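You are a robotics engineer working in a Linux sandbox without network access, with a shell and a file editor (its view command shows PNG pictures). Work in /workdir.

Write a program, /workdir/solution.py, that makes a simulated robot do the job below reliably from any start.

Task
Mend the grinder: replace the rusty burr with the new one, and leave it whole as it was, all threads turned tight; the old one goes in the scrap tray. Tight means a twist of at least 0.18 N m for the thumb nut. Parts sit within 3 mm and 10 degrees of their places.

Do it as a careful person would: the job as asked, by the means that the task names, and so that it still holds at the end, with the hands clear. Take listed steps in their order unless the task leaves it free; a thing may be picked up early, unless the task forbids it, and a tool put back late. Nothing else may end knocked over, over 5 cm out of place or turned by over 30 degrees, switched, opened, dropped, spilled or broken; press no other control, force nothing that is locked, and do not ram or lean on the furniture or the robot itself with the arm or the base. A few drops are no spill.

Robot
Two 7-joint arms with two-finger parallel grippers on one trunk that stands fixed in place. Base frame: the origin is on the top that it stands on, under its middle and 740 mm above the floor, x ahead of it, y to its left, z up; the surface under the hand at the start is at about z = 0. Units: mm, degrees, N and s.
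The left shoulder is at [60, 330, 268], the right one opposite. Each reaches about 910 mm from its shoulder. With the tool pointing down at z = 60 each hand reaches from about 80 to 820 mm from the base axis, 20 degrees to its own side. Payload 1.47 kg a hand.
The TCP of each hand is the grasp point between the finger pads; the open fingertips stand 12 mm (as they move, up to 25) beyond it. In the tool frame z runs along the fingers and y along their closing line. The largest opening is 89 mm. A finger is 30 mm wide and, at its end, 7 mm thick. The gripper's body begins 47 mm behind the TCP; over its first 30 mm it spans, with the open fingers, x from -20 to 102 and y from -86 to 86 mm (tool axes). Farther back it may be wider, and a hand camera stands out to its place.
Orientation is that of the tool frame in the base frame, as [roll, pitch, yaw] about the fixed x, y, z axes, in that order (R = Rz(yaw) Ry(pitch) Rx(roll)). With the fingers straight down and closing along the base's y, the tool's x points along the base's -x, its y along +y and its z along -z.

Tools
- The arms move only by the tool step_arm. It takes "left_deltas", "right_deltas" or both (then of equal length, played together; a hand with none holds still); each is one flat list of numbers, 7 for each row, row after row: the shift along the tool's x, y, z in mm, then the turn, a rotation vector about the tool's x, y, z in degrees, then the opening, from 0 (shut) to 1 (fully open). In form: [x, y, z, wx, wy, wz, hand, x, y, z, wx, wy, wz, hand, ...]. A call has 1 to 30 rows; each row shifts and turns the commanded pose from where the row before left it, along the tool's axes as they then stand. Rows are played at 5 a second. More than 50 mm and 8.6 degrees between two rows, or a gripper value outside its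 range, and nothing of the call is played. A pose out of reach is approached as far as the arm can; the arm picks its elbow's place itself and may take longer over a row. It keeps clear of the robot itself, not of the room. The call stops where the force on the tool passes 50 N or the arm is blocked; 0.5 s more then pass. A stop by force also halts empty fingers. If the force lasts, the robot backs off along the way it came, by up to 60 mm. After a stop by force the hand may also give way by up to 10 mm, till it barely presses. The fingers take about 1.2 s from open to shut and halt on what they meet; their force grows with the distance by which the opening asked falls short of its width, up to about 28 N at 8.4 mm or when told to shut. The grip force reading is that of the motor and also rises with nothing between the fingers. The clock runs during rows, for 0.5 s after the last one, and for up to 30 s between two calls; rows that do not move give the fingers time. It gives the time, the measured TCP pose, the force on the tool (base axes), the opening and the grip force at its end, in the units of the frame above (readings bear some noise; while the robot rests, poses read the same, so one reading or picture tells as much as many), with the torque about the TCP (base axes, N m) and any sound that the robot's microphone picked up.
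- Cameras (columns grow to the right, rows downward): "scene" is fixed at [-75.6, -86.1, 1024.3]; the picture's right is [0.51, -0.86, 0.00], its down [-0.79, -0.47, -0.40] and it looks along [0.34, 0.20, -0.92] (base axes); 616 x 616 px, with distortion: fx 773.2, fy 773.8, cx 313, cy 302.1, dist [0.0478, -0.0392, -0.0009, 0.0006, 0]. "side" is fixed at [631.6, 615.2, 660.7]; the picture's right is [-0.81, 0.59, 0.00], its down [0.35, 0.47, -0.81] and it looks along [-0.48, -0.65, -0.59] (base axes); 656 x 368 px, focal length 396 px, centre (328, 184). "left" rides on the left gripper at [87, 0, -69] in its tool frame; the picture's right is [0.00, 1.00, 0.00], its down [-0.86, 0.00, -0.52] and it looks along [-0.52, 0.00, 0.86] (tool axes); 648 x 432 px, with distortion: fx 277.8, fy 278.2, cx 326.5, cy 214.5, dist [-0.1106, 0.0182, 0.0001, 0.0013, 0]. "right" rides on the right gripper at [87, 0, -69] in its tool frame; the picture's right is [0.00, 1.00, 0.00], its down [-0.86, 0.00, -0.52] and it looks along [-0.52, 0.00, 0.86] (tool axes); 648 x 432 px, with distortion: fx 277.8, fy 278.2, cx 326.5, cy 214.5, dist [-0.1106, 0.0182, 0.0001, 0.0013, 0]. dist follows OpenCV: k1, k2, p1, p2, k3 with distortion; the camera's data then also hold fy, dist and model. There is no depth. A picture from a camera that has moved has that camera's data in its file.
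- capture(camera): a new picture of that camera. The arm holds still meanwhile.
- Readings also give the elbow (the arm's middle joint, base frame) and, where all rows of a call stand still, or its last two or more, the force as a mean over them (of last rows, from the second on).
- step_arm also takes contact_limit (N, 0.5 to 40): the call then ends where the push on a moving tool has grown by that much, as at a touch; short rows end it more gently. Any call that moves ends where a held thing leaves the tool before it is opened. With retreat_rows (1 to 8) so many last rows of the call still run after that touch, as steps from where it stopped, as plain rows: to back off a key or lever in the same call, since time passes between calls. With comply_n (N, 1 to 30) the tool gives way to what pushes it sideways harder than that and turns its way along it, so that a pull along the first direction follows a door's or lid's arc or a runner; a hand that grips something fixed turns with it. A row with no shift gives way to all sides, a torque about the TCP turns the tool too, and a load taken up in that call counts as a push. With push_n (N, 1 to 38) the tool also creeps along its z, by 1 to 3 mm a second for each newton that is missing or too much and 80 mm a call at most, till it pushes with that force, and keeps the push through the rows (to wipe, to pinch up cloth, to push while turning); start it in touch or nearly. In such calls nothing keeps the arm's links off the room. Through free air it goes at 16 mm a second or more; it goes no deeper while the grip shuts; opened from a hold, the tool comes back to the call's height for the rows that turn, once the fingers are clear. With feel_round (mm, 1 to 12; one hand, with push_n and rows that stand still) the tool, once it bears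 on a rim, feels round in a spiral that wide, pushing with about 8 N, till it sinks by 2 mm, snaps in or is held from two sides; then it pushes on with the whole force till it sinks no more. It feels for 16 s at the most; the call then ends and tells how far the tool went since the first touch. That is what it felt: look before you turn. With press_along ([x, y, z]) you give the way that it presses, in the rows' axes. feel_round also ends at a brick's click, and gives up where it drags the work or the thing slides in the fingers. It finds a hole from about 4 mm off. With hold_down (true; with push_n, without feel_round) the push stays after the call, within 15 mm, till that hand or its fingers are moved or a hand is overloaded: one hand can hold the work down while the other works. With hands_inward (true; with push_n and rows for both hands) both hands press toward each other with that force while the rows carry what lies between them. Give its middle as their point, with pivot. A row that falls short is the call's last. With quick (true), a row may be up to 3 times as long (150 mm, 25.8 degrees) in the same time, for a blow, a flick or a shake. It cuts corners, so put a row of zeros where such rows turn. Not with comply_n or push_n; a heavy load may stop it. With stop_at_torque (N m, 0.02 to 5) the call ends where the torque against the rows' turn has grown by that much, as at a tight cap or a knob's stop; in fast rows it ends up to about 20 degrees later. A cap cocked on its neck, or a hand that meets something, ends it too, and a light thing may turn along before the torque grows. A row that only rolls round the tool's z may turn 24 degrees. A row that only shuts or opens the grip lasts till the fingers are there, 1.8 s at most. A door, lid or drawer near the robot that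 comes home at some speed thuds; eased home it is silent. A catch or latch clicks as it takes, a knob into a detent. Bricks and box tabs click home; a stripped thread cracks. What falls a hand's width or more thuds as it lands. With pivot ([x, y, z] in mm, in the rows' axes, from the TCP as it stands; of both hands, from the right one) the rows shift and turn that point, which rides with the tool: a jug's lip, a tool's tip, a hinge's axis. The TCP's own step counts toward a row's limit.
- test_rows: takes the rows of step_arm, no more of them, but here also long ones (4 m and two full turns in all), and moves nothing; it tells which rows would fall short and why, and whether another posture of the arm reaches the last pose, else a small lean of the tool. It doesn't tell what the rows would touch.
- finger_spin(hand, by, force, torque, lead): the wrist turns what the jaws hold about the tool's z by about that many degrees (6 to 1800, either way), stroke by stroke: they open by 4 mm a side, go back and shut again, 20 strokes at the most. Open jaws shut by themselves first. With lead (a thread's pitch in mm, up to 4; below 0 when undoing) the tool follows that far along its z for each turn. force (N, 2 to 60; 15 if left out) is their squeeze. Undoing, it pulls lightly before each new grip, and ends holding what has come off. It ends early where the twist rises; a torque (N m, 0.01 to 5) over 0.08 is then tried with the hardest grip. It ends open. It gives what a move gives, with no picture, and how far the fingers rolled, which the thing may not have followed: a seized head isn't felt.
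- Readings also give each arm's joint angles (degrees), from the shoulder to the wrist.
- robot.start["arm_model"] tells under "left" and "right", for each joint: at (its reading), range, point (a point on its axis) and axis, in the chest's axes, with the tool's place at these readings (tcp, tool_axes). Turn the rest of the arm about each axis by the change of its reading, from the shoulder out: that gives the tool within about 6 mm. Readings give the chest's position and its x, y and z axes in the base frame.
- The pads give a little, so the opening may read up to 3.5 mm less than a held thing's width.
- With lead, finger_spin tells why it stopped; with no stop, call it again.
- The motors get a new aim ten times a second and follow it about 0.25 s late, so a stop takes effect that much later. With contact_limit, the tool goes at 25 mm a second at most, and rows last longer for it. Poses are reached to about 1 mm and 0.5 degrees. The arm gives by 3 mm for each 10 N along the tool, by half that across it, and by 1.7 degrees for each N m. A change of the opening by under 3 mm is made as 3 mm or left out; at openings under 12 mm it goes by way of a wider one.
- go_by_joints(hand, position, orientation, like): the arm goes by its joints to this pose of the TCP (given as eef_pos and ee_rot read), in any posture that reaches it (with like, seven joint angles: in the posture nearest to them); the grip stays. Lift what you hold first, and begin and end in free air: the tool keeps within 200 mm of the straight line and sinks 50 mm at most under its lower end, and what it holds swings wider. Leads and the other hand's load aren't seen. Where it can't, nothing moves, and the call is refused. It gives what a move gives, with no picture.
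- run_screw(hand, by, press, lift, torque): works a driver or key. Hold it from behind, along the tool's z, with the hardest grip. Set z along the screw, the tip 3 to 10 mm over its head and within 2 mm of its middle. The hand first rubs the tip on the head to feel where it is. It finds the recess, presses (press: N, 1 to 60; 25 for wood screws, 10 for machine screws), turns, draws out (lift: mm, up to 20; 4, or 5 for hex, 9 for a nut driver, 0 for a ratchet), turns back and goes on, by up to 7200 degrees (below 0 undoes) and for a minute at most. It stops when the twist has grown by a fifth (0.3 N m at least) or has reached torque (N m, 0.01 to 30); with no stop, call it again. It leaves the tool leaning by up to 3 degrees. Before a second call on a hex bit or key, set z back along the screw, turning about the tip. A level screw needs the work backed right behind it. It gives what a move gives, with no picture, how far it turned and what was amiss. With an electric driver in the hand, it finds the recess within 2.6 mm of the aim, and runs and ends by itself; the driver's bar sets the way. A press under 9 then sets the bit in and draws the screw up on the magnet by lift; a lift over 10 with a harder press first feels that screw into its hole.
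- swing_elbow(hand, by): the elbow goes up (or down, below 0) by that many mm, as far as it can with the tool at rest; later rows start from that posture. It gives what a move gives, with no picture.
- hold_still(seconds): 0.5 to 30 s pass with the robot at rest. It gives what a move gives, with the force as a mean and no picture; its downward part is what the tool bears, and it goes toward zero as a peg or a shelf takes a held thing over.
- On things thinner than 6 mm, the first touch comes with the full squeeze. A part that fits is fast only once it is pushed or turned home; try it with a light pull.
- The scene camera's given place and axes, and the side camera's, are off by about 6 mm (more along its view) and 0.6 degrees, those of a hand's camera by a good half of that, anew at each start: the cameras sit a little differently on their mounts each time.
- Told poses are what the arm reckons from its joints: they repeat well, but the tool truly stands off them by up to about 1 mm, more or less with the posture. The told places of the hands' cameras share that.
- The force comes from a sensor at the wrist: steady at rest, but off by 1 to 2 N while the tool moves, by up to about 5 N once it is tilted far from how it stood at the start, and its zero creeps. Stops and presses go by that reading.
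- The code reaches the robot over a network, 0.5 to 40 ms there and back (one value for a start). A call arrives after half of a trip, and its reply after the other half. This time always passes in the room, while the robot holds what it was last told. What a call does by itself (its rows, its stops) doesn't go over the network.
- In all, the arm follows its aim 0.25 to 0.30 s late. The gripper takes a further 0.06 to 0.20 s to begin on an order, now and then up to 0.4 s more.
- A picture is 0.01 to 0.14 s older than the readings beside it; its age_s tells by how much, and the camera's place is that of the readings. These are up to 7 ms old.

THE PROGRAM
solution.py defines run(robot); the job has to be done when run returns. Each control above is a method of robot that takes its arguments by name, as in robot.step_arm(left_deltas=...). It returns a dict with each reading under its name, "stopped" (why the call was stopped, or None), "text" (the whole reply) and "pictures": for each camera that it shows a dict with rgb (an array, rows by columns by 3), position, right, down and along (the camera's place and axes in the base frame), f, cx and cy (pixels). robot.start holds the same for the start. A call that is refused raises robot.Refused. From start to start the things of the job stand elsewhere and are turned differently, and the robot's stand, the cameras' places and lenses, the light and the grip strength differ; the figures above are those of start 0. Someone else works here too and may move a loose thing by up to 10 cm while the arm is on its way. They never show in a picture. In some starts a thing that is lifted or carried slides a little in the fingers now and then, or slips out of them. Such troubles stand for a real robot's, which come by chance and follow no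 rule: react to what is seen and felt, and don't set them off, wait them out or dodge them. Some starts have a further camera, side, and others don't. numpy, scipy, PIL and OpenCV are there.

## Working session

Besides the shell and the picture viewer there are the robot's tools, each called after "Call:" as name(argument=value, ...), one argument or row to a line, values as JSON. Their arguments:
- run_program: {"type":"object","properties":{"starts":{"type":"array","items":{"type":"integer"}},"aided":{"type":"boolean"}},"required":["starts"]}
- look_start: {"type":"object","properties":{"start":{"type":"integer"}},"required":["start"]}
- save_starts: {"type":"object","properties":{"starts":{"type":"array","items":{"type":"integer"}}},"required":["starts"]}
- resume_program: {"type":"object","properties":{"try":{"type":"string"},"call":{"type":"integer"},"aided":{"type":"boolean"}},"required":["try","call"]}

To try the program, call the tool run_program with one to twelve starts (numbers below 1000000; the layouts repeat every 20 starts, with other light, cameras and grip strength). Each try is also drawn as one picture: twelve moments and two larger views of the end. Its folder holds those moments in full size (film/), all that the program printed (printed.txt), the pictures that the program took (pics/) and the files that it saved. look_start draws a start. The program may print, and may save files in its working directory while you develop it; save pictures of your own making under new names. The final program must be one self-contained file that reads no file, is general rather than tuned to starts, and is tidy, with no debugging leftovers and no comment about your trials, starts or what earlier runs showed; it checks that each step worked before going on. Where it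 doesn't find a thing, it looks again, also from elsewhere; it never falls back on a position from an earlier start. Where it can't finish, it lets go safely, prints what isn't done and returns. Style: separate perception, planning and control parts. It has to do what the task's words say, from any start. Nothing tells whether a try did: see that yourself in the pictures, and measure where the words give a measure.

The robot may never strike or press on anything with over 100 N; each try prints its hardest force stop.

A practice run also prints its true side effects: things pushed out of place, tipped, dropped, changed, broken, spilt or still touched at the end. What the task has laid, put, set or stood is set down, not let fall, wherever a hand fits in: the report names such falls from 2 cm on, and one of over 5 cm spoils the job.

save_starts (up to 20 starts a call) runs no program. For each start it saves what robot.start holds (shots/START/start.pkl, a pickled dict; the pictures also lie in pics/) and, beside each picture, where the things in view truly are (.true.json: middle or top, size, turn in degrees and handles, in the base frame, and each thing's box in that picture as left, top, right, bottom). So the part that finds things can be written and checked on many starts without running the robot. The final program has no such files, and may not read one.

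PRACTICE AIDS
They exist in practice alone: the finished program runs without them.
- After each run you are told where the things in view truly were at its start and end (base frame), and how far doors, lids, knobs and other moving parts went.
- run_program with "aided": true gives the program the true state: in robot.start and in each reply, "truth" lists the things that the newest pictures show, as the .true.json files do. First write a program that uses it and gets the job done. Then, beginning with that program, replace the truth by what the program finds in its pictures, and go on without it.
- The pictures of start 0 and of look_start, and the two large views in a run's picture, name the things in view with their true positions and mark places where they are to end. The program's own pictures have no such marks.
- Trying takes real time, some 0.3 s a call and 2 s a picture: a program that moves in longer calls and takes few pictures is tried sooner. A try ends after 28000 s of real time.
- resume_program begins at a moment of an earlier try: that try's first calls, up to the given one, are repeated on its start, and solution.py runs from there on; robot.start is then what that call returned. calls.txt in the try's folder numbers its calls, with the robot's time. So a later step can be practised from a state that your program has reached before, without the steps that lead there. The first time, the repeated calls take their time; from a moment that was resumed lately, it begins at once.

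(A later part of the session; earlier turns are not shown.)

```bash
cd /workdir && cat src/p1.py src/p2.py
```

```text
# ---------------------------------------------------------------------------- perception

def sample(image, pixels):
    return cv2.remap(image, np.float32(pixels), None, cv2.INTER_LINEAR)


def swell(image, radius):
    size = 2 * max(1, round(radius)) + 1
    return cv2.dilate(image, cv2.getStructuringElement(cv2.MORPH_ELLIPSE, (size, size)))


class Mount:
    """How a camera truly sits, relative to the place that is told for it."""

    def __init__(self, slack):
        self.pose, self.slack = np.eye(4), slack


class Picture:
    def __init__(self, shot, mount, tool=None, opening=0):
        self.rgb, self.mount = shot['rgb'], mount
        self.told = frame(shot['position'], np.column_stack([shot['right'], shot['down'], shot['along']]))
        self.focal = np.float32([shot['f'], shot.get('fy', shot['f'])])
        self.centre, self.lens = np.float32([shot['cx'], shot['cy']]), shot.get('dist', [0] * 5)
        self.tone = cv2.GaussianBlur(np.log(np.float32(self.rgb) + 15), (0, 0), 0.7)
        self.fingers = np.zeros(self.rgb.shape[:2], np.uint8)
        for lo, hi in finger_boxes(opening) if tool is not None else ():
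            corners = self.project(apply(tool, np.array(list(product(*zip(lo, hi))))))
            cv2.fillConvexPoly(self.fingers, cv2.convexHull(np.int32(corners)), 1)
        self.fingers = swell(self.fingers, 8)

    @property
    def eye(self):
        return (self.told @ self.mount.pose)[:3, 3]

    def scale(self, point):
        """Pixels to a mm at that point."""
        return self.focal[0] / norm(point - self.eye)

    def project(self, points, mount=None):
        to_camera = inv(self.told @ (self.mount.pose if mount is None else mount))
        seen = apply(to_camera.astype(points.dtype), points)
        depth = np.maximum(seen[..., 2], 1)
        x, y = seen[..., 0] / depth, seen[..., 1] / depth
        k1, k2, p1, p2, k3 = map(float, self.lens)
        r = np.minimum(x * x + y * y, 9)
        stretch = 1 + r * (k1 + r * (k2 + r * k3)) + 2 * (p1 * y + p2 * x)
        return np.stack([x * stretch + p2 * r, y * stretch + p1 * r], -1) * self.focal + self.centre

    def read(self, layers, pixels, layer=0):
        """The layers' values at the pixels; outside the picture they read as on its border."""
        rows, columns = self.fingers.shape
        u, v = np.clip(pixels[..., 0] + 0.5, 0, columns - 1), np.clip(pixels[..., 1] + 0.5, 0, rows - 1)
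        return layers.ravel()[(np.int32(layer) * rows + np.int32(v)) * columns + np.int32(u)]

    def covered(self, things):
        """The pixels taken up by these things, given as pairs of part and pose."""
        mask = np.zeros_like(self.fingers)
        for part, pose in things:
            dots = np.int32(self.project(apply(pose, part.shape.skin)) + 0.5)
            dots = dots[((dots >= 0) & (dots < mask.shape[::-1])).all(1)]
            own = np.zeros_like(mask)
            own[dots[:, 1], dots[:, 0]] = 1
            mask |= swell(own, 1 + 1.5 * self.scale(apply(pose, part.shape.middle)))
        return mask

    def hidden(self, things=()):
        mask = self.covered(things) | self.fingers
        mask[:3] = mask[-3:] = mask[:, :3] = mask[:, -3:] = 1
        return mask > 0

    @cached_property
    def likeness(self):
        """For each known colour, how much each pixel looks like it."""
        red, green, blue = cv2.split(np.log(np.float32(cv2.GaussianBlur(self.rgb, (0, 0), 0.8)) + 8))
        hues = np.dstack([red - green, green - blue, green])
        some, table = hues[::3, ::3].reshape(-1, 3), np.float32(TABLE_COLOUR)
        for width in (1.6, 1.0, 0.7):
            near = some[(abs(some - table) < width * np.array([0.1, 0.14, 0.5])).all(1)]
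            table = np.median(near, 0) if len(near) > 200 else table
        return np.stack([1 / (1 + ((((hues - table - mean) / spread) ** 2).sum(2) / 7) ** 3) for mean, spread in COLOURS])

    @cached_property
    def contours(self):
        """For eight directions across an edge, how clearly each pixel lies on such an edge."""
        down, right = np.gradient(self.tone, axis=(0, 1))
        slopes = np.stack([norm(float(x) * right + float(y) * down, axis=2) for x, y, _ in map(heading, np.arange(8) * 22.5)])
        excess = np.maximum(slopes - 1.5 * np.roll(slopes, 4, axis=0), 0) ** 2
        return excess / (excess + 0.04 ** 2)

    def across(self, points, tangents):
        """The pixels of edge points, and the directions across the edges there."""
        pixels = self.project(points)
        along = unit(self.project(points + tangents / 4) - pixels)
        return pixels, np.c_[-along[:, 1], along[:, 0]]


class Evidence:
    """Rates poses of a shape by the edges and colours of one picture, with a tolerance in pixels."""

    UNSEEN = 0.25

    def __init__(self, picture, hidden, tolerance):
        self.picture = picture
        self.contours = np.stack([np.where(hidden, self.UNSEEN, swell(c * ~hidden, tolerance)) for c in picture.contours])
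        self.likeness = np.where(hidden, self.UNSEEN, picture.likeness)

    def rate(self, outline, face, pose, shifts=np.zeros((1, 3))):
        """A figure from 0 to 1 for each shift of the pose."""
        (points, tangents, weights), (skin, colours), picture = outline, face, self.picture
        _, across = picture.across(apply(pose, points), tangents @ pose[:3, :3].T)
        direction = np.round(np.degrees(np.arctan2(across[:, 1], across[:, 0])) / 22.5) % 8
        pixels = picture.project(np.float32(apply(pose, np.vstack([points, skin]))) + np.float32(shifts[:, None]))
        edges = picture.read(self.contours, pixels[:, :len(points)], direction) @ weights / weights.sum()
        alike = picture.read(self.likeness, pixels[:, len(points):], colours)
        kinds, counts = np.unique(colours, return_counts=True)
        shares = np.minimum(counts, 5) / np.minimum(counts, 5).sum()
        return edges * np.prod([(0.05 + alike[:, colours == c].mean(1)) ** s for c, s in zip(kinds, shares)], 0) / 1.05

    def judge(self, shape, pose):
        eye = apply(inv(pose), self.picture.eye)
        return float(self.rate(shape.outline(eye), shape.face(eye), pose)[0])


def match_edges(picture, hidden, shape, pose, reach):
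    """For the shape's outline: points, the nearest edge pixels within reach, directions across, weights."""
    points, tangents, weights = shape.outline(apply(inv(pose), picture.eye))
    pixels, across = picture.across(apply(pose, points), tangents @ pose[:3, :3].T)
    steps = np.arange(-2.5 * reach - 1.5, 2.5 * reach + 1.6, 0.5)
    profile = sample(picture.tone, pixels[:, None] + steps[:, None] * across[:, None])
    slope = norm(profile[:, 2:] - profile[:, :-2], axis=2)
    before, here, after, steps = slope[:, :-2], slope[:, 1:-1], slope[:, 2:], steps[2:-2]
    merit = ((here >= after) & (here > before)) * np.sqrt(here) * np.exp(-steps ** 2 / (2 * reach ** 2))
    best = np.arange(len(points)), merit.argmax(1)
    bend = np.minimum(before[best] - 2 * here[best] + after[best], -1e-6)
    found = pixels + (steps[best[1]] + np.clip((before[best] - after[best]) / (4 * bend), -1, 1))[:, None] * across
    clarity = (merit[best] > 0) * here[best] ** 2 / (here[best] ** 2 + 0.1 ** 2)
    return points, found, across, weights * clarity * ~picture.read(hidden, found) * ~picture.read(hidden, pixels)


def fit(shape, pose, views, slack, start=4.0, mount=None):
    """Moves the pose till the shape's outline lies on the edges of the views (pairs of picture and hidden pixels).

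    slack is how far it may be off along and about the base axes, start how far (mm) edges are sought at first.
    With a mount, that is corrected too.
    """
    prior = np.r_[slack, mount.slack if mount else []] ** -2.0
    moved = np.zeros(len(prior))
    for share in (1, 0.75, 0.5, 0.35, 0.25, 0.15, 0.1):
        middle = frame(apply(pose, shape.middle))
        reaches = [max(1.0, share * start * picture.scale(middle[:3, 3])) for picture, _ in views]
        matches = [match_edges(*view, shape, pose, reach) for view, reach in zip(views, reaches)]

        def misses(step):
            trial = middle @ nudge(step[:6]) @ inv(middle) @ pose
            seat = mount.pose @ nudge(step[6:]) if mount else None
            return np.concatenate([((picture.project(apply(trial, points), seat) - found) * across).sum(1) / reach
                                   for (picture, _), (points, found, across, _), reach in zip(views, matches, reaches)])

        step = np.zeros(len(prior))
        miss = misses(step)
        slopes = np.array([(misses(0.01 * e) - miss) / 0.01 for e in np.eye(len(prior))]).T
        for _ in range(4):
            weights = np.concatenate([m[3] for m in matches]) / (1 + 4 * (miss + slopes @ step) ** 2) / 2
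            step = -np.linalg.solve(slopes.T @ (weights[:, None] * slopes) + np.diag(prior),
                                    slopes.T @ (weights * miss) + prior * moved)
        moved += step
        pose = middle @ nudge(step[:6]) @ inv(middle) @ pose
        if mount:
            mount.pose = mount.pose @ nudge(step[6:])
    return pose


def resting_poses(part, upright_only=False):
    """The ways that the part can rest on the table with its middle over the origin, at all yaws."""
    shape, poses = part.shape, []
    for roll, pitch in ((0, 0),) + (() if upright_only else part.rests):
        axes = turn(LEFT, pitch) @ turn(AHEAD, roll)
        rest = frame(-axes @ shape.middle, axes)
        rest[2, 3] -= apply(rest, shape.skin)[:, 2].min() - 0.5
        period = part.period if pitch % 180 == 0 == roll else 360
        step = min(20, max(7.5, 900 / shape.size))
        poses += [frame(axes=turn(UP, yaw)) @ rest for yaw in np.arange(0, period or 1, step)]
    return poses


def search(part, picture, hidden, places, poses):
    """The likeliest poses of the part with its middle over one of the places, as (rating, pose), best first."""
    shape, found = part.shape, []
    height = apply(poses[0], shape.middle)
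    scale = picture.scale(places.mean(0) + height) if len(places) else 1
    rarest = min(set(shape.colours), key=lambda c: (picture.likeness[c] > 0.5).sum() if (shape.colours == c).mean() > 0.1 else 1e9)
    near = swell(np.uint8((picture.likeness[rarest] > 0.5) & ~hidden), 0.3 * shape.size * scale)
    places = places[picture.read(near, picture.project(places + height)) > 0]
    evidence = Evidence(picture, hidden, (1.5 + shape.size / 100) * scale)
    tiles = np.round((places - places[:1]) / (0.3 * picture.eye[2]))
    for tile in np.unique(tiles, axis=0):
        spots = places[(tiles == tile).all(1)]
        centre = spots.mean(0)
        for pose in (shifted(p, centre) for p in poses):
            direction = np.round(4 * unit(apply(inv(pose), picture.eye) - shape.middle))
            ratings = evidence.rate(*shape.template(tuple(direction)), pose, spots - centre)
            found.append((ratings.max(), shifted(pose, spots[ratings.argmax()] - centre)))
    distinct = []
    for _, pose in sorted(found, key=lambda f: -f[0]):
        if len(distinct) < 6 and not any(same_pose(part, pose, other, 12, 25) for other in distinct):
            distinct.append(pose)
    fitted = [fit(shape, pose, [(picture, hidden)], rest_slack(part, pose)) for pose in distinct]
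    evidence = Evidence(picture, hidden, 1)
    return sorted(((evidence.judge(shape, pose), pose) for pose in fitted), key=lambda f: -f[0])


def same_pose(part, a, b, distance, angle):
    apart = norm(apply(a, part.shape.middle) - apply(b, part.shape.middle))
    axes = (0, 2) if part.period == 360 else (2,)
    return apart < distance and all(a[:3, k] @ b[:3, k] > math.cos(math.radians(angle)) for k in axes)


def rest_slack(part, pose):
    if tilt_of(pose) < 1:
        return 8, 8, 0.05, 0.01, 0.01, 15 if part.period else 0.01
    return 8, 8, 1, 4, 4, 15


def settled(part, pose):
    """Where a part that is let go in this pose comes to rest."""
    if tilt_of(pose) > 35:
        return pose
    upright = frame(pose[:3, 3], turn(swing(pose[:3, 2], UP), 1.0) @ pose[:3, :3])
    return shifted(upright, UP * (apply(pose, part.shape.skin)[:, 2].min() - 0.5 - pose[2, 3]))


def square_up(pose, picture, height):
    """Centres and turns an upright burr's pose on the dark square bore in its top."""
    spots = grid(*[np.arange(-7, 7.1, 0.25)] * 2, [height]).reshape(-1, 3)
    spots = spots[norm(spots[:, :2], axis=1) < 7.2]
    for _ in range(4):
        light = np.exp(sample(picture.tone, picture.project(apply(pose, spots))[None])[0].mean(1))
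        low, high = np.percentile(light, (15, 80))
        dark = np.clip(2 * (high - light) / (high - low + 1e-6) - 0.5, 0, 1) + 1e-9
        plane = spots[:, 0] + 1j * spots[:, 1]
        centre = dark @ plane / dark.sum()
        yaw = np.angle(-dark @ (plane - centre) ** 4, deg=True) / 4
        pose = pose @ frame((centre.real, centre.imag, 0), turn(UP, yaw))
    return pose


class World:
    """Where the things are believed to be, and where else something stands on the table."""

    CORNER, CELL, LAYER = np.array([-100, -700, 0]), 10, 20

    def __init__(self):
        self.poses = {}
        self.cells = self.CORNER + grid(np.arange(90), np.arange(145), np.arange(16)) * (self.CELL, self.CELL, self.LAYER)
        self.solid = np.ones(self.cells.shape[:3], bool)

    def things(self, but=None):
        return [(part, pose) for part, pose in self.poses.items() if part is not but]

    def seat(self, part):
        return shifted(self.poses[BODY], part.seat * UP)

    def on_spindle(self, pose):
        return gap(pose, self.poses[BODY]) < 8 and tilt_of(pose) < 15

    def over_grinder(self, part, pose):
        middle = apply(inv(self.poses[BODY]) @ pose, part.shape.middle)
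        return middle[2] > 70 and norm(middle[:2]) < 100

    def in_tray(self, part, pose):
        if TRAY not in self.poses:
            return False
        points = apply(inv(self.poses[TRAY]) @ pose, part.shape.skin)
        return (abs(points[:, :2]) < (68, 53)).all() and points[:, 2].min() < TRAY_FLOOR + 6

    def grinder(self):
        """The grinder as one thing, with whatever covers its hopper."""
        return grinder_with(tuple(p for p in COVER if p in self.poses and self.on_spindle(self.poses[p])))

    def place_grinder(self, pose):
        motion = pose @ inv(self.poses[BODY])
        riding = [part for part, at in self.poses.items() if self.on_spindle(at)]
        self.poses.update({part: motion @ self.poses[part] for part in riding})

    def carve(self, picture):
        """Marks as free the space through which the picture sees bare table from steeply above."""
        bare = cv2.medianBlur(np.uint8(picture.likeness[TABLE] > 0.5), 7) & ~picture.hidden()
        patches, _ = ndimage.label(bare)
        bare = (patches > 0) & (np.bincount(patches.ravel()) > 12000)[patches]
        rays = picture.eye - self.cells
        steep = norm(rays[..., :2], axis=-1) < rays[..., 2]
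        self.solid &= ~(steep & picture.read(bare, picture.project(self.cells)))
        for part, pose in self.things():
            under = np.zeros(self.solid.shape[:2], np.uint8)
            under[self.index(apply(pose, part.shape.skin), self.CELL, under.shape)] = 1
            self.solid[swell(under, 2) > 0] = False

    @classmethod
    def index(cls, points, cell, size):
        return tuple(np.clip(np.int32((points[..., k] - cls.CORNER[k]) / cell + 0.5), 0, size[k] - 1) for k in (0, 1))

    def clutter(self):
        """The heights of unknown things; specks do not count."""
        return ndimage.grey_opening(np.float32(self.LAYER * np.cumprod(self.solid, axis=2).sum(2)), 3)

    def heights(self, cell, but=None):
        heights = cv2.resize(self.clutter(), None, fx=self.CELL / cell, fy=self.CELL / cell, interpolation=cv2.INTER_NEAREST)
        for part, pose in self.things(but):
            points = apply(pose, part.shape.skin)
            np.maximum.at(heights, self.index(points, cell, heights.shape), np.float32(points[:, 2]))
        return heights

    def places(self, centre, radius, step):
        """Places on the table round the centre that are not deep inside the clutter."""
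        offsets = grid(*[np.arange(-radius, radius + 1, step)] * 2, [0]).reshape(-1, 3)
        places = np.multiply(centre, (1, 1, 0)) + offsets[norm(offsets, axis=1) <= radius]
        deep = ndimage.minimum_filter(self.clutter(), 5) > 0
        return places[~deep[self.index(places, self.CELL, deep.shape)]]

    def sightings(self, part, picture, centre, radius, upright_only=False):
        """Rated poses of the part on the table round the centre, best first."""
        places = self.places(centre, radius, 2.5 + part.shape.size / 60)
        return search(part, picture, picture.hidden(self.things(part)), places, resting_poses(part, upright_only))

    def sighting_on_spindle(self, part, picture):
        """The best rated pose of the part anywhere along the spindle."""
        hidden, best = picture.hidden(), (0, self.seat(part))
        evidence = Evidence(picture, hidden, 1)
        for rise, yaw in product(np.arange(0, SPINDLE_TIP + 2 - part.seat, 6), range(0, part.period or 1, 90)):
            pose = self.seat(part) @ frame(rise * UP, turn(UP, yaw))
            pose = fit(part.shape, pose, [(picture, hidden)], (1, 1, 2, 2, 2, 8 if part.period else 0.01))
            best = max(best, (evidence.judge(part.shape, pose) - rise / 2000, pose), key=lambda s: s[0])
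        return best

    def reconcile(self, part, pictures, guesses):
        """The rating and pose that suit all the pictures best, starting from each of the guesses."""
        above = any(self.over_grinder(part, pose) for pose in guesses)
        views = [(picture, picture.hidden(() if above else self.things(part))) for picture in pictures]
        evidence = [Evidence(*view, 1) for view in views]
        poses = [fit(part.shape, pose, views, slack) for pose in guesses
                 for slack in (rest_slack(part, pose), (6, 6, 6, 10, 10, 15))]
        ratings = [np.mean([e.judge(part.shape, pose) for e in evidence]) - 0.02 * (k % 2) for k, pose in enumerate(poses)]
        return max(zip(ratings, poses), key=lambda s: s[0])

    def confirm(self, part, picture):
        """The part's exact pose if the picture shows it close to where it is believed to be, else None."""
        believed = self.poses[part]
        hidden = picture.hidden(() if self.over_grinder(part, believed) else self.things(part))
        pose = fit(part.shape, believed, [(picture, hidden)], rest_slack(part, believed), start=8)
        if part.period == 90 and tilt_of(pose) < 10:
            pose = square_up(pose, picture, 2 * part.shape.middle[2])
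        return pose if Evidence(picture, hidden, 1).judge(part.shape, pose) > 0.4 else None
```

```bash
cd /workdir && cat src/n1.py
```

```text
# ---------------------------------------------------------------------------- planning

DOWN = np.diag([-1.0, 1.0, -1.0])
REACH = (230, 700)  # from the shoulder
MAX_TWIST, MAX_LEAN = 160, 58
STANDOFF = 45  # how far before a grasp the hand stops to look


def pointing_down(at, yaw):
    return frame(at, turn(UP, yaw) @ DOWN)


def swing(start, end):
    """The rotation vector that takes one direction to another by the shortest way."""
    return unit(np.cross(start, end)) * math.degrees(math.acos(np.clip(start @ end, -1, 1)))


def yaw_of(tool):
    return bearing(turn(swing(tool[:3, 2], -UP), 1.0) @ -tool[:3, 0])


def lean_of(tool):
    return 180 - tilt_of(tool)


def backed(tool, distance=STANDOFF):
    return tool @ frame(-distance * UP)


def between(start, end, shift=45.0, angle=8.0):
    """Poses along the straight way after start, in steps no longer than these."""
    motion = end[:3, 3] - start[:3, 3]
    rotation = Rotation.from_matrix(start[:3, :3].T @ end[:3, :3]).as_rotvec(degrees=True)
    count = math.ceil(max(norm(motion) / shift, norm(rotation) / angle, 1))
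    return [frame(start[:3, 3] + motion * k / count, start[:3, :3] @ turn(rotation, k / count)) for k in range(1, count + 1)]


class Terrain:
    """The heights of everything on the table but one part, widened by a margin."""

    CELL = 2.5

    def __init__(self, world, margin, but=None):
        self.heights = swell(world.heights(self.CELL, but), margin / self.CELL)

    def rise(self, poses, points):
        """How far each pose has to be raised for its points to be clear; below 0 if they are so."""
        poses = np.float32(poses)
        placed = np.float32(points) @ poses[:, :3, :3].transpose(0, 2, 1) + poses[:, None, :3, 3]
        return (self.heights[World.index(placed, self.CELL, self.heights.shape)] - placed[..., 2]).max(1)


class Stance:
    """Tool poses as one arm sees them: radius and bearing from its shoulder, twist of the wrist, and lean."""

    def __init__(self, shoulder):
        self.shoulder = np.array([shoulder[0], shoulder[1], 0.0])

    def radius(self, point):
        return norm((point - self.shoulder)[..., :2], axis=-1)

    def twist(self, tool):
        return wrap(yaw_of(tool) - bearing(tool[:3, 3] - self.shoulder) - 180)

    def twisted(self, at, twist):
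        return pointing_down(at, twist + bearing(at - self.shoulder) + 180)

    def within(self, tool):
        return REACH[0] <= self.radius(backed(tool, 125)[:3, 3]) <= REACH[1] and abs(self.twist(tool)) <= MAX_TWIST

    def encode(self, tool):
        at = tool[:3, 3]
        return np.array([self.radius(at), bearing(at - self.shoulder), self.twist(tool), *swing(-UP, tool[:3, 2])[:2]])

    def decode(self, code):
        tool = self.twisted(self.shoulder + code[0] * heading(code[1]), code[2])
        return frame(tool[:3, 3], turn([*code[3:], 0], 1.0) @ tool[:3, :3])

    def tracks(self, start, goal):
        """Level ways from start to goal that turn the tool on the way, first, last, or in mid reach."""
        a, b = self.encode(start), self.encode(goal)
        middle = [440, 0.4 * (a[1] + b[1])]
        for stops in ([], [[*a[:2], *b[2:]]], [[*b[:2], *a[2:]]], [[*middle, a[2], 0, 0], [*middle, b[2], 0, 0]]):
            codes, track = np.array([a, *stops, b]), [self.decode(a)]
            for p, q in zip(codes, codes[1:]):
                count = 1 + int(max(gap(self.decode(p), self.decode(q)) / 36, norm([(q - p)[1:3].sum(), *(q - p)[3:]]) / 7.8))
                track += [self.decode(p + (q - p) * k / count) for k in range(1, count + 1)]
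            yield track

    def routes(self, start, goal, points, terrain, low):
        """Ways over the terrain: as low as is safe, or else level with the higher end."""
        ends = start[2, 3], goal[2, 3]
        for track in self.tracks(start, goal):
            need = ndimage.maximum_filter1d(terrain.rise(track, points), 3) + (12 if low else 25)
            need = np.maximum(need, min(ends) if low else max(ends))
            need[[0, -1]] = np.maximum(need[[0, -1]], ends)
            heights = np.minimum(np.maximum.accumulate(need), np.maximum.accumulate(need[::-1])[::-1])
            if gap(start, goal) < 8 and len(track) < 3:
                stops = [start, goal]
            else:
                stops = [start] + [shifted(pose, z * UP) for pose, z in zip(track, heights)] + [goal]
            yield [pose for a, b in zip(stops, stops[1:]) if abs(a - b).max() > 1e-3 for pose in between(a, b, angle=8.4)]


@dataclass
class Grasp:
    hold: np.ndarray  # the tool in the part's frame
    width: float

    @property
    def opening(self):
        return round(self.width + 17)

    def load(self, part):
        """Points all over the hand and the part in it, in the tool frame."""
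        return np.vstack([hand_points(self.opening), apply(inv(self.hold), part.shape.skin[:300])])


def working_grasps(part):
    step = {0: 45, 90: 90, 360: 180}[part.period]
    return [Grasp(pointing_down(part.grip * UP, yaw), part.width) for yaw in range(0, 360, step)]


@lru_cache(maxsize=None)
def leaning_grasps(part):
    """Grasps across the part's necks from all sides, except where the hand would meet the part elsewhere."""
    grasps = []
    for (middle, width), yaw, pitch in product(part.necks, range(0, 360, 15), range(-176, 181, 8)):
        hold = backed(frame(middle, turn(UP, yaw) @ turn(LEFT, pitch) @ DOWN), FINGERTIP - 7)
        x, y, z = apply(inv(hold), part.shape.skin[:800]).T
        beside = (abs(x) < 16) & (abs(y) > width / 2 + 1.5) & (abs(y) < width / 2 + 32) & (z < FINGERTIP + 1)
        if not beside.any() and z.min() > -40:
            grasps.append(Grasp(hold, width))
    return grasps


def poise(part, grasp):
    """How the grasp can set the part down: (0, tool) upright or (1, tool) lying, with its middle over the origin."""
    back = -grasp.hold[:3, 2]
    side = unit(back * (1, 1, 0))
    rests = [(0, UP, spare) for spare in np.linspace(0, part.topple, 3)]
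    for roll, pitch in part.rests[:2 if part.period == 360 else 1] if part is not LID else ():
        up = (turn(LEFT, pitch) @ turn(AHEAD, roll))[2]
        rests += [(1, up if roll else up[2] * UP + norm(up[:2]) * side, spare) for spare in (0, 15)]
    for stage, up, spare in rests:
        towards = swing(up, back)
        up = turn(unit(towards), min(spare, norm(towards))) @ up
        pose = frame(axes=turn(swing(up, UP), 1.0))
        pose[:3, 3] = -apply(pose, part.shape.middle) * (1, 1, 0) - UP * (apply(pose, part.shape.skin[:3000])[:, 2].min() - 0.5)
        tool = pose @ grasp.hold
        hand = apply(tool, hand_points(grasp.opening))
        dip = max(0, np.max(np.where(hand_points(grasp.opening)[:, 2] > -30, 1, 10) - hand[:, 2]))
        if lean_of(tool) <= MAX_LEAN and dip <= 6:
            return stage, shifted(tool, dip * UP)
    return None


@dataclass
class Plan:
    grasp: Grasp
    goal: str
    route: list  # to the standoff before the grasp


class Planner:
    """Chooses grasps, places and routes for one arm; reaches tells whether the arm can follow a path."""

    def __init__(self, world, stance, reaches):
        self.world, self.stance, self.reaches = world, stance, reaches

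    def route(self, start, goal, part=None, grasp=None, before=(), after=()):
        """A path between two tool poses that the arm can follow between two other paths, or None."""
        terrain = Terrain(self.world, 22, but=part)
        points = grasp.load(part) if grasp else hand_points(OPENING)
        for path in self.stance.routes(start, goal, points, terrain, low=grasp is not None):
            if self.reaches([*before, *path, *after]):
                return path
        return None

    def viewpoints(self, start, point, height, earlier=()):
        """Tool poses above the point, those first that see it freely and from a new side."""
        outward = unit((point - self.stance.shoulder) * (1, 1, 0))
        radius, grinder = self.stance.radius(point), self.world.poses.get(BODY)
        at = point + height * UP + outward * (np.clip(radius, 260, 640) - radius)
        tools = [self.stance.twisted(at + shift, twist) for twist in range(-150, 151, 25)
                 for shift in (0 * UP, -70 * outward if radius > 330 else 70 * outward)]
        rises = np.maximum(Terrain(self.world, 15).rise(tools, hand_points(OPENING)) + 20, 0)
        rated = []
        for tool, rise in zip(tools, rises):
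            tool = shifted(tool, rise * UP)
            apart = min([100] + [abs(wrap(yaw_of(tool) - yaw_of(other))) for other in earlier])
            hidden = grinder is not None and point[2] < 70 and self.world.grinder().shape.hides(
                apply(inv(grinder), point[None]), apply(inv(grinder) @ tool, np.array([87, 0, -69])))[0]
            turning = abs(self.stance.twist(tool) - self.stance.twist(start))
            rated.append((turning / 5 - apart + rise / 2 + 200 * hidden + 0.6 * norm((tool[:3, 3] - at)[:2]), tool))
        return [tool for _, tool in sorted(rated, key=lambda r: r[0])]

    def spots(self, part, grasp, start):
        """Tool poses that set the part down on free table, the best first."""
        stage, tool = poise(part, grasp)
        free = np.uint8(self.world.heights(5, but=part) < 1)
        room = 5 * cv2.distanceTransform(free, cv2.DIST_L2, 5)
        places = self.world.places(self.world.poses[BODY][:3, 3], 480, 20)
        radius = self.stance.radius(places)
        cost = (norm(places - self.world.poses[BODY][:3, 3], axis=1) + norm((places - start[:3, 3])[:, :2], axis=1) / 2
                + 3 * np.maximum(abs(radius - 450) - 110, 0)
                + 10 * np.maximum(45 + part.shape.size / 3 - room[World.index(places, 5, room.shape)], 0))
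        options = [(cost[k], frame(places[k], turn(UP, yaw)) @ tool) for k in np.argsort(cost)[:120] for yaw in range(0, 360, 30)]
        options = [(cost, pose) for cost, pose in options if self.stance.within(pose)]
        if not options:
            return []
        poses = np.array([pose for _, pose in options])
        outline = apply(inv(grasp.hold), part.shape.skin[:100]) @ poses[:, :3, :3].transpose(0, 2, 1) + poses[:, None, :3, 3]
        cramped = np.maximum(45 - room[World.index(outline, 5, room.shape)].min(1), 0)
        rises = [Terrain(self.world, margin, but=part).rise(poses, grasp.load(part)) for margin in (10, 30)]
        twists = np.array([self.stance.twist(pose) for pose in poses])
        costs = (np.array([cost for cost, _ in options]) + 10 * cramped + 100 * (rises[1] > 1)
                 + abs(twists - self.stance.twist(start)) / 5 + np.maximum(abs(twists) - 110, 0))
        return self.varied(poses[k] for k in np.argsort(costs) if rises[0][k] <= 1)

    @staticmethod
    def varied(tools):
        chosen = []
        for tool in islice(tools, 600):
            if all(gap(tool, other) > 90 or abs(wrap(yaw_of(tool) - yaw_of(other))) > 50 for other in chosen):
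                chosen.append(tool)
        return chosen

    def tray_spots(self, part, grasp, start):
        tray, tool = self.world.poses[TRAY], poise(part, grasp)[1]
        offsets = np.array(list(product((0, -15, 15, -30, 30), (0, -15, 15), [TRAY_FLOOR])))
        tools = [tray @ frame(offset, turn(UP, yaw)) @ tool for offset in offsets for yaw in range(0, 360, 30)]
        rises = Terrain(self.world, 8, but=part).rise(tools, grasp.load(part))
        tools = [tool for tool, rise in zip(tools, rises) if rise <= 2 and self.stance.within(tool)]
        return self.varied(sorted(tools, key=lambda t: gap(t @ inv(grasp.hold), tray) + abs(self.stance.twist(t) - self.stance.twist(start)) / 8))

    def seats(self, part, grasp, start):
        """Tool poses that seat the part in the grinder; the lid, if it can, as it was."""
        yaws = range(0, 360, part.period or 45)
        tools = [(self.world.seat(part) @ frame(axes=turn(UP, yaw)) @ grasp.hold, yaw) for yaw in yaws]
        costs = [abs(self.stance.twist(tool) - self.stance.twist(start)) + 2 * max(0, abs(self.stance.twist(tool)) - 110)
                 + 400 * (part is LID and yaw != 0) for tool, yaw in tools]
        return [tools[k][0] for k in np.argsort(costs) if self.stance.within(tools[k][0])]

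    def delivery(self, part, grasp, goal, start, before=(), tries=8):
        """The path that carries the part to just above its goal, and the tool pose there; or None."""
        targets = {'aside': self.spots, 'tray': self.tray_spots, 'seat': self.seats}[goal](part, grasp, start)
        for target in targets[:tries]:
            above = shifted(target, UP * (SPINDLE_TIP + 12 - part.seat if goal == 'seat' else 20))
            path = self.route(start, above, part, grasp, before, [target])
            if path is not None:
                return path, target
        return None

    def clear_grasps(self, part, grasps):
        """Those grasps that the hand has room for, raised a little off the table if need be, with a cost for lack of room."""
        pose, result = self.world.poses[part], []
        tight, roomy = Terrain(self.world, 2.5, but=part), Terrain(self.world, 15, but=part)
        for grasp in grasps:
            tool, points = pose @ grasp.hold, hand_points(grasp.opening)
            if lean_of(tool) > MAX_LEAN or not self.stance.within(tool):
                continue
            rise = tight.rise([tool, backed(tool, 15), backed(tool, 30), backed(tool)], points).max()
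            rise = max(0, rise + 1.5, tight.rise([tool], points[points[:, 2] < -30])[0] + 8)
            if rise <= 5:
                tool = shifted(tool, rise * UP)
                result.append((60 * (roomy.rise([tool], points)[0] > 0) + 5 * rise, Grasp(inv(pose) @ tool, grasp.width)))
        return result

    def first_feasible(self, part, options, start, tries):
        """The cheapest of the options (cost, grasp, goal) that the arm can both take and deliver."""
        tried = []
        for _, grasp, goal in sorted(options, key=lambda option: option[0]):
            tool = self.world.poses[part] @ grasp.hold
            if len(tried) >= tries or any(len(between(tool, other, 30, 14)) == 1 for other in tried):
                continue
            tried.append(tool)
            route = self.route(start, backed(tool), after=[tool])
            if route is not None and self.delivery(part, grasp, goal, tool, [*route, tool], tries=4):
                return Plan(grasp, goal, route)
        return None

    def plan(self, part, goal, start):
        """Takes the part to its goal if one grasp can, else to a better pose on free table."""
        pose, twist = self.world.poses[part], self.stance.twist
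        options = []
        if tilt_of(pose) < 10:
            for cost, grasp in self.clear_grasps(part, working_grasps(part)):
                cost += abs(twist(pose @ grasp.hold) - twist(start)) / 4 + max(0, abs(twist(pose @ grasp.hold)) - 110)
                if part is LID and goal == 'seat':
                    cost += max(0, abs(twist(self.world.seat(part) @ grasp.hold)) - 130) * 10
                options.append((cost, grasp, goal))
        plan = self.first_feasible(part, options, start, 8)
        if plan:
            return plan
        options = []
        for cost, grasp in self.clear_grasps(part, leaning_grasps(part)):
            if ending := poise(part, grasp):
                stage, tool = ending
                leans = lean_of(pose @ grasp.hold), lean_of(tool)
                cost += max(leans) + sum(leans) / 4 + 2 * tilt_of(tool @ inv(grasp.hold)) * (stage == 0)
                cost += 2 * abs(90 - math.degrees(math.acos((pose @ grasp.hold)[2, 1])))
                options.append((cost + 300 * stage * (goal != 'tray'), grasp, 'tray' if goal == 'tray' else 'aside'))
        return self.first_feasible(part, options, start, 30)
```

```bash
cd /workdir && cat src/c1.py
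```

```text
# ---------------------------------------------------------------------------- control

class Mishap(Exception):
    """A step went wrong in a way that a new attempt may mend."""


class Stuck(Exception):
    """The job cannot be finished."""


class Arm:
    """One arm: keeps track of its commanded pose and turns paths into rows."""

    def __init__(self, robot, side):
        self.robot, self.side = robot, side
        self.stance = Stance(robot.start['arm_model'][side]['point'][0])
        self.mount, self.calibrated = Mount((3, 3, 6, 0.3, 0.3, 0.3)), False
        self.opening, self.held_width = FULL_OPENING, None
        self.note(robot.start)
        self.aim = self.pose

    def note(self, reply):
        def reading(name):
            return np.array(reply[f'{self.side}_{name}'], float)

        self.pose = frame(reading('eef_pos'), Rotation.from_euler('xyz', reading('ee_rot'), degrees=True).as_matrix())
        self.width, self.force, self.torque = float(reading('grip_width')), reading('wrist_force'), reading('ft_torque')
        return reply

    def rows(self, path):
        rows = []
        for a, b in zip([self.aim, *path], path):
            step = inv(a) @ b
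            rows += [*step[:3, 3], *Rotation.from_matrix(step[:3, :3]).as_rotvec(degrees=True), self.opening / FULL_OPENING]
        return {f'{self.side}_deltas': [round(float(value), 4) for value in rows]}

    def reaches(self, path):
        if not path:
            return True
        stride = math.ceil(len(path) / 30)
        try:
            return not re.search(r'\(row \d+:', self.robot.test_rows(**self.rows(path[::-stride][::-1]))['text'])
        except self.robot.Refused:
            return False

    def follow(self, path, **limits):
        """Plays the path. Tells whether it ran to its end, rather than to one of the limits asked for."""
        for first in range(0, len(path), 30):
            piece = path[first:first + 30]
            reply = self.note(self.robot.step_arm(**self.rows(piece), **limits))
            why = reply['stopped'] or ('out of reach' if 'out of reach' in reply['text'] else '')
            if "row's line" in why:
                self.aim = shifted(piece[-1], UP * (self.pose[2, 3] - piece[-1][2, 3]))
            else:
                self.aim = self.pose if why or 'push_n' in limits else piece[-1]
            if self.held_width and (self.width < self.held_width - 5 or 'left the tool' in why):
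                self.held_width = None
                raise Mishap('it slipped from the fingers')
            if why and 'asked' not in why and 'push_n' not in limits:
                raise Mishap(f'the arm was stopped ({why})')
            if why:
                return False
        return True

    def line(self, goal, shift=45.0, **limits):
        return self.follow(between(self.aim, goal, shift), **limits)

    def level(self, height, shift=45.0, **limits):
        return self.line(shifted(self.aim, UP * (height - self.aim[2, 3])), shift, **limits)

    def settle(self, goal):
        """Brings the measured pose to the goal, in free air."""
        for _ in range(3):
            if gap(self.pose, goal) < 0.5 and abs(self.pose - goal).max() < 1.5 and len(between(self.pose, goal, 2, 0.8)) == 1:
                break
            self.aim = self.pose
            self.line(goal)
        self.aim = goal

    def roll(self, angle, rise=0.0, step=24.0, **limits):
        """Turns about the tool's z: clockwise from above for angles over 0."""
        count = math.ceil(abs(angle) / step - 1e-6)
        return self.follow([shifted(self.aim @ frame(axes=turn(UP, angle * k / count)), UP * rise * k / count)
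                            for k in range(1, count + 1)], **limits)

    def press(self, force, feel):
        self.follow([self.aim] * 2, push_n=force, feel_round=feel)

    def open(self, opening=OPENING):
        self.held_width = None
        if opening != self.opening:
            self.opening = opening
            self.follow([self.aim])

    def close(self, width):
        self.opening = 0
        self.follow([self.aim])
        if not width - 4.5 < self.width < width + 5:
            raise Mishap(f'the fingers closed to {self.width:.0f} mm instead of {width:.0f}')
        self.held_width = self.width

    def picture(self):
        shot = self.robot.capture(camera=self.side)['pictures'][self.side]
        return Picture(shot, self.mount, self.pose, self.width)

    def go_aside(self, idle):
        """Goes high up on its own side; an idle arm also turns its shoulder away from the work."""
        at = np.array([370, math.copysign(560, self.stance.shoulder[1]), 400.0])
        goal = self.stance.twisted(at, 0)
        like = [85, -45, -70, 100, -40, 110, 0] if idle else [-36, -10, 0, 100, 0, 100, 0]
        try:
            self.note(self.robot.go_by_joints(hand=self.side, position=at.tolist(), like=like,
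                                              orientation=[180, 0, float(wrap(yaw_of(goal) + 180))]))
        except self.robot.Refused:
            return False
        self.aim = self.pose
        return gap(self.pose, goal) < 30


class Job:
    TIGHT = 0.3  # N m, with a margin for the torque sensor
    SURE = 0.5  # the rating from which several close views are believed

    def __init__(self, robot):
        self.robot, self.world = robot, World()
        self.arm, self.idle = Arm(robot, 'right'), Arm(robot, 'left')
        self.scene_mount = Mount((6, 6, 10, 0.6, 0.6, 0.6))
        self.held = None  # the part in the fingers and its grasp
        self.last_seen = {}

    @property
    def planner(self):
        return Planner(self.world, self.arm.stance, self.arm.reaches)

    # ---- looking

    def scene(self):
        return Picture(self.robot.capture(camera='scene')['pictures']['scene'], self.scene_mount)

    def travel(self, goals):
        """Takes the empty hand to the first of the poses that it can reach."""
        for goal in goals:
            path = self.planner.route(self.arm.aim, goal)
            if path is not None:
                self.arm.follow(path)
                return True
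        return False

    def look_at(self, point, height, count=1):
        """Pictures of the point from as many sides."""
        pictures, earlier = [], []
        for _ in range(count):
            if self.travel(self.planner.viewpoints(self.arm.aim, point, height, earlier)[:12]):
                earlier.append(self.arm.aim)
                pictures.append(self.arm.picture())
        return pictures

    def survey(self):
        """Pictures of the whole table: from high above several parts of it, and by the scene camera."""
        stance = self.arm.stance
        inward = -math.copysign(1, stance.shoulder[1])
        for radius, angle, twist in ((430, 50, 0), (560, 72, 0), (430, 50, 120), (430, 20, -120), (380, -10, 0)):
            at = stance.shoulder + radius * heading(inward * angle) + 400 * UP
            if self.travel([stance.twisted(at, twist), stance.twisted(at, twist / 2)]):
                picture = self.arm.picture()
                self.world.carve(picture)
                yield picture
        yield self.scene()

    def get_ready(self):
        arms = self.arm, self.idle
        if not all([arm.go_aside(idle=arm is self.idle) for arm in arms[::-1]]):
            self.idle.go_aside(idle=True)
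        self.arm.open()
        scene = self.scene()
        self.world.carve(scene)
        self.find_grinder(scene)
        if min(arms, key=lambda arm: abs(arm.stance.radius(self.world.poses[BODY][:3, 3]) - 450)) is not self.arm:
            self.swap_arms()
        pictures = [scene, *islice(self.survey(), 1), *self.calibrate()]
        fit(self.world.grinder().shape, self.world.poses[BODY], [(scene, scene.hidden())], [0.01] * 6, 20, self.scene_mount)
        for part in (TRAY, NEW_BURR):
            self.spot(part, pictures)
        for picture in pictures[1:]:
            self.world.carve(picture)

    def find_grinder(self, scene):
        whole = grinder_with(COVER)
        places = grid(np.arange(60, 640, 8), np.arange(-560, 560, 8), [0]).reshape(-1, 3)
        for picture in chain([scene], self.survey()):
            for rating, pose in search(whole, picture, picture.hidden(), places, resting_poses(whole))[:1]:
                if rating > 0.45:
                    self.world.poses[BODY] = pose
                    self.world.poses.update({part: self.world.seat(part) for part in (OLD_BURR, *COVER)})
                    self.world.carve(picture)
                    return
        raise Stuck('the grinder is not to be seen')

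    def calibrate(self):
        """Finds the hand camera's true mount, and the grinder's exact pose, from views all round it."""
        world, whole = self.world, self.world.grinder()
        pictures = self.look_at(world.poses[BODY][:3, 3] + 100 * UP, 150, 4)
        if len(pictures) < 2:
            raise Stuck('the hand cannot get above the grinder')
        views, pose = [(picture, picture.hidden()) for picture in pictures], world.poses[BODY]
        first = not self.idle.calibrated
        if first:
            places = grid(*[np.arange(-48, 49, 4)] * 2, [0]).reshape(-1, 3)
            found = [sighting for view in views[:2] for sighting in search(whole, *view, places, [pose])]
            pose = max(found + [(0, pose)], key=lambda s: s[0])[1]
        for start in (10, 3):
            pose = fit(whole.shape, pose, views, np.array([10, 10, 0.01, 0.01, 0.01, 5]) * (1 if first else 0.05), start, self.arm.mount)
        if np.mean([Evidence(*view, 1).judge(whole.shape, pose) for view in views]) < 0.4:
            raise Stuck('the grinder does not look as expected from close by')
        if first:
            world.place_grinder(pose)
        self.arm.calibrated = True
        return pictures

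    def spot(self, part, pictures):
        """Notes roughly where an upright loose thing is, if the pictures agree on it."""
        centre = self.world.poses[BODY][:3, 3]
        found = [s for picture in pictures for s in self.world.sightings(part, picture, centre, 520, True)[:2]]
        votes = [sum(rating for rating, other in found if gap(pose, other) < 20 and rating > 0.35) for _, pose in found]
        if votes and max(votes) > 0.6:
            self.world.poses[part] = max(zip(votes, found), key=lambda v: v[0] + v[1][0])[1][1]

    def swap_arms(self):
        self.arm.open()
        self.arm.line(pointing_down(self.arm.aim[:3, 3] * (1, 1, 0) + 380 * UP, yaw_of(self.arm.aim)))
        if not self.arm.go_aside(idle=True):
            raise Stuck('the arm cannot make way for the other')
        self.arm, self.idle = self.idle, self.arm
        self.arm.go_aside(idle=False)
        self.arm.open()

    def examine(self, part, guess):
        """Looks closely at a guess from several sides, and notes the part's pose if it is there."""
        middle = apply(guess, part.shape.middle)
        pictures = self.look_at(middle, 70 + part.shape.size / 2, 3)
        guesses = [pose for picture in pictures for _, pose in self.world.sightings(part, picture, middle, 45)[:3]]
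        if guesses:
            rating, pose = self.world.reconcile(part, pictures, guesses)
            if rating > self.SURE:
                self.world.poses[part] = pose
        return part in self.world.poses

    def find(self, part):
        """Looks for the part round where it last was, then all over the table."""
        world = self.world
        near = self.last_seen.get(part, world.poses[BODY])
        point = near[:3, 3] * (1, 1, 0)
        if gap(near, world.poses[BODY]) < 60:
            point = point + 100 * UP
        rejected, on_spindle = [], (0, None)
        for count, picture in enumerate(chain(self.look_at(point, 260 - point[2]), self.survey())):
            if count == 0 and point[2] and part.seat:
                on_spindle = world.sighting_on_spindle(part, picture)
                if on_spindle[0] > 0.42:
                    break
            for rating, pose in world.sightings(part, picture, point, 250 if count == 0 else 600)[:2]:
                if rating > 0.45 and all(gap(pose, other) > 30 for other in rejected):
                    if self.examine(part, pose):
                        return
                    rejected.append(pose)
        if on_spindle[0] < 0.15:
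            raise Mishap('it is not to be seen')
        world.poses[part] = on_spindle[1]

    def forget(self, part, near=None):
        pose = self.world.poses.pop(part, None)
        if near is not None or pose is not None:
            self.last_seen[part] = pose if near is None else near

    # ---- taking and putting

    def pick(self, part, plan):
        """Looks at the part from the standoff, again if it is still moving, and grasps it."""
        world, arm, grasp = self.world, self.arm, plan.grasp
        arm.follow(plan.route)
        arm.open(grasp.opening)
        if not world.on_spindle(world.poses[part]):
            believed, pose = world.poses[part], world.confirm(part, arm.picture())
            if pose is None:
                raise Mishap('it is not where it was')
            world.poses[part] = pose
            if gap(pose, believed) > 4 or not same_pose(part, pose, believed, 8, 8) or len(between(pose, believed, 45, 10)) > 1:
                return False
        tool = world.poses[part] @ grasp.hold
        arm.line(backed(tool, 30))
        arm.settle(backed(tool, 30))
        if not arm.line(tool, 5, contact_limit=6) and norm((arm.pose - tool)[:3, 3]) > 4:
            raise Mishap('the fingers met something')
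        arm.close(grasp.width)
        off = (inv(tool) @ arm.pose)[0, 3]
        self.held = part, Grasp(grasp.hold @ frame(off * AHEAD), grasp.width)
        return True

    def lift_off_spindle(self, part):
        height = self.arm.aim[2, 3] + SPINDLE_TIP + 12 - self.world.poses[part][2, 3]
        self.arm.level(max(height, self.arm.aim[2, 3] + 5), 12)

    def carry(self, goal):
        part, grasp = self.held
        delivery = self.planner.delivery(part, grasp, goal, self.arm.aim)
        if delivery is None:
            raise Mishap('there is no way to its place')
        self.arm.follow(delivery[0])
        return delivery[1]

    def let_go(self, target, retreat=STANDOFF):
        part, grasp = self.held
        self.arm.open(grasp.opening)
        self.held, self.world.poses[part] = None, target @ inv(grasp.hold)
        self.arm.line(backed(self.arm.aim, retreat), 15)
        self.arm.open()

    def set_down(self, goal):
        part, grasp = self.held
        target = self.carry(goal)
        for _ in range(3 if goal == 'tray' else 0):
            picture, believed = self.arm.picture(), self.world.poses[TRAY]
            for rating, pose in self.world.sightings(TRAY, picture, believed[:3, 3], 130)[:1]:
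                self.world.poses[TRAY] = pose if rating > 0.3 else believed
            if gap(self.world.poses[TRAY], believed) < 8:
                break
            target = self.carry(goal)
        self.arm.level(target[2, 3] - 8, 2.5, contact_limit=3)
        self.let_go(target)
        self.world.poses[part] = settled(part, self.world.poses[part])
        pose = self.world.confirm(part, self.arm.picture())
        if pose is None or not same_pose(part, pose, self.world.poses[part], 15, 25):
            raise Mishap('it did not stay where it was set down')
        self.world.poses[part] = pose

    def insert(self):
        """Lowers the held part over the spindle, feeling for the way where it catches."""
        (part, grasp), arm = self.held, self.arm
        target = self.carry('seat')
        arm.settle(arm.aim)
        for attempt in range(5):
            arm.level(target[2, 3] - 6, 4, contact_limit=5)
            if arm.pose[2, 3] < target[2, 3] + 5.5:
                break
            if attempt % 2 and part.period:
                arm.follow([arm.aim @ frame(axes=turn(UP, a)) for a in (4, 8, 12, 4, -4, -8, -12, -4, 0)], push_n=4)
            else:
                arm.press(5, 3 + attempt / 2)
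        else:
            arm.level(target[2, 3] + SPINDLE_TIP + 12 - part.seat, 12)
            self.set_down('aside')
            raise Mishap('it did not go home')
        self.let_go(target, 250 - target[2, 3])
        self.world.poses[part] = self.world.seat(part)
        if part in COVER:
            rating, pose = self.world.sighting_on_spindle(part, arm.picture())
            if rating < 0.33 or pose[2, 3] > part.seat + 7:
                raise Mishap('it does not look seated')

    # ---- the thumb nut

    def stroke(self):
        """The twists between which the hand can turn above the spindle."""
        arm = self.arm
        at, limits = self.world.seat(NUT)[:3, 3] + NUT.grip * UP, []
        now = arm.stance.twist(arm.aim)
        for sign in (-1, 1):
            ends = [t for t in range(150 * sign, round(now), -10 * sign)
                    if arm.reaches([arm.stance.twisted(at, w) for w in np.linspace(now, t + 12 * sign, 24)])][:1]
            limits.append(ends[0] if ends else now)
        span = (limits[1] - limits[0]) // 45 * 45
        if span < 45:
            raise Stuck('the wrist has no room to turn the nut')
        return limits[0], limits[0] + span

    def turn_to(self, twist):
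        """Turns the hand about the spindle, and centres it there."""
        arm = self.arm
        arm.roll(arm.stance.twist(arm.aim) - twist)
        arm.settle(arm.stance.twisted(np.array([*self.world.poses[BODY][:2, 3], arm.aim[2, 3]]), twist))

    def on_thread(self):
        """Pulls lightly at the held nut."""
        height, force = self.arm.aim[2, 3], self.arm.force[2]
        self.arm.level(height + 4)
        caught = self.arm.force[2] < force - 3.5
        if caught:
            self.arm.level(height)
        return caught

    def unscrew(self):
        arm, (low, high) = self.arm, self.stroke()
        opening = self.held[1].opening - 5
        for _ in range(int(4000 / (high - low))):
            arm.open(opening)
            self.turn_to(low)
            arm.close(NUT.width)
            arm.roll(low - high, rise=(high - low) / 360 * PITCH)
            if not self.on_thread() and arm.level(arm.aim[2, 3] + 10, 3, contact_limit=7):
                return
        raise Stuck('the thumb nut does not come off')

    def start_thread(self, low, high):
        """Feels the nut onto the spindle's tip and turns it till the thread has caught."""
        arm = self.arm
        for _ in range(4):
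            self.turn_to(high)
            arm.level(SPINDLE_TIP + 4 + NUT.grip, 4, contact_limit=4)
            arm.press(6, 5)
            arm.level(arm.aim[2, 3] - 0.3)
            arm.roll(high - low, rise=(low - high) / 360 * PITCH, stop_at_torque=0.25)
            if self.on_thread():
                return
            arm.level(SPINDLE_TIP + 12 + NUT.grip)
        self.set_down('aside')
        raise Mishap('its thread did not catch')

    def tighten(self, low, zero):
        """One stroke, in small steps wherever the nut resists. Tells whether it is tight."""
        arm, careful = self.arm, 0
        while (room := arm.stance.twist(arm.aim) - low) > 3:
            if careful:
                arm.roll(3)
            elif arm.roll(room, rise=-room / 360 * PITCH, step=12, stop_at_torque=0.15):
                return False
            else:
                careful = 8
            twist = arm.torque[2] - zero
            if twist >= self.TIGHT:
                return True
            careful = 8 if twist > 0.1 else careful - 1
        return False

    def screw_on(self):
        arm, opening = self.arm, self.held[1].opening - 5
        target = self.carry('seat')
        low, high = self.stroke()
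        self.start_thread(low, high)
        for _ in range(int(4000 / (high - low))):
            arm.open(opening)
            arm.level(target[2, 3] + 1)
            self.turn_to(high)
            zero = arm.torque[2]
            arm.close(NUT.width)
            if self.tighten(low, zero):
                break
        else:
            self.let_go(target, 60)
            raise Stuck('the thumb nut does not get tight')
        self.let_go(target, 60)
        self.world.poses[NUT] = self.world.seat(NUT)

    # ---- the job

    def arrived(self, part, goal):
        pose = self.world.poses[part]
        return {'aside': not self.world.over_grinder(part, pose), 'tray': self.world.in_tray(part, pose), 'seat': False}[goal]

    def attempt(self, part, goal):
        """Takes one step towards getting the part to its goal. Tells whether it is there."""
        for thing in (part, TRAY) if goal == 'tray' else (part,):
            if thing not in self.world.poses:
                self.find(thing)
        if self.arrived(part, goal):
            return True
        plan = self.planner.plan(part, goal, self.arm.aim)
        if plan is None:
            raise Mishap('the hand cannot get at it')
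        if not self.pick(part, plan):
            return False
        if self.world.on_spindle(self.world.poses[part]):
            if part is NUT:
                self.unscrew()
            self.lift_off_spindle(part)
        if plan.goal != 'seat':
            self.set_down(plan.goal)
            return self.arrived(part, goal)
        if part is NUT:
            self.screw_on()
        else:
            self.insert()
        return True

    def free_hand(self):
        """Sets down what is still held, opens the fingers and draws them clear."""
        arm = self.arm
        if self.held and arm.held_width:
            try:
                self.lift_off_spindle(self.held[0]) if gap(arm.aim, self.world.poses[BODY]) < 15 else None
                self.set_down('aside')
                return
            except Mishap:
                if arm.held_width:
                    arm.level(FINGERTIP, 4, contact_limit=4)
        if self.held:
            self.forget(self.held[0], near=arm.pose @ inv(self.held[1].hold))
        self.held = None
        arm.open()
        arm.line(backed(arm.aim, 30), 10)

    def bring(self, part, goal):
        for _ in range(14):
            try:
                if self.attempt(part, goal):
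                    return
            except Mishap as mishap:
                print(f'{part.name}: {mishap}')
                self.forget(part) if not self.held else None
                self.free_hand()
        raise Stuck(f'the {part.name} cannot be brought to its place')

    def steps(self):
        return ([(f'take the {part.name} off', part, 'aside') for part in COVER[::-1]]
                + [('put the rusty burr in the scrap tray', OLD_BURR, 'tray')]
                + [(f'fit the {part.name}', part, 'seat') for part in (NEW_BURR, *COVER)])

    def run(self):
        steps = self.steps()
        try:
            self.get_ready()
            while steps:
                self.bring(*steps[0][1:])
                steps.pop(0)
            print('Done: the new burr is in, the thumb nut is tight and the rusty burr is in the scrap tray.')
        except (Stuck, Mishap, self.robot.Refused) as trouble:
            print(f'Stopped: {trouble}. Not done: {"; ".join(step[0] for step in steps)}.')
        self.withdraw()

    def withdraw(self):
        try:
            self.free_hand()
            self.arm.level(max(330, self.arm.aim[2, 3]))
        except (Mishap, self.robot.Refused) as trouble:
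            print(f'The hand could not be drawn clear: {trouble}.')


def run(robot):
    Job(robot).run()
```

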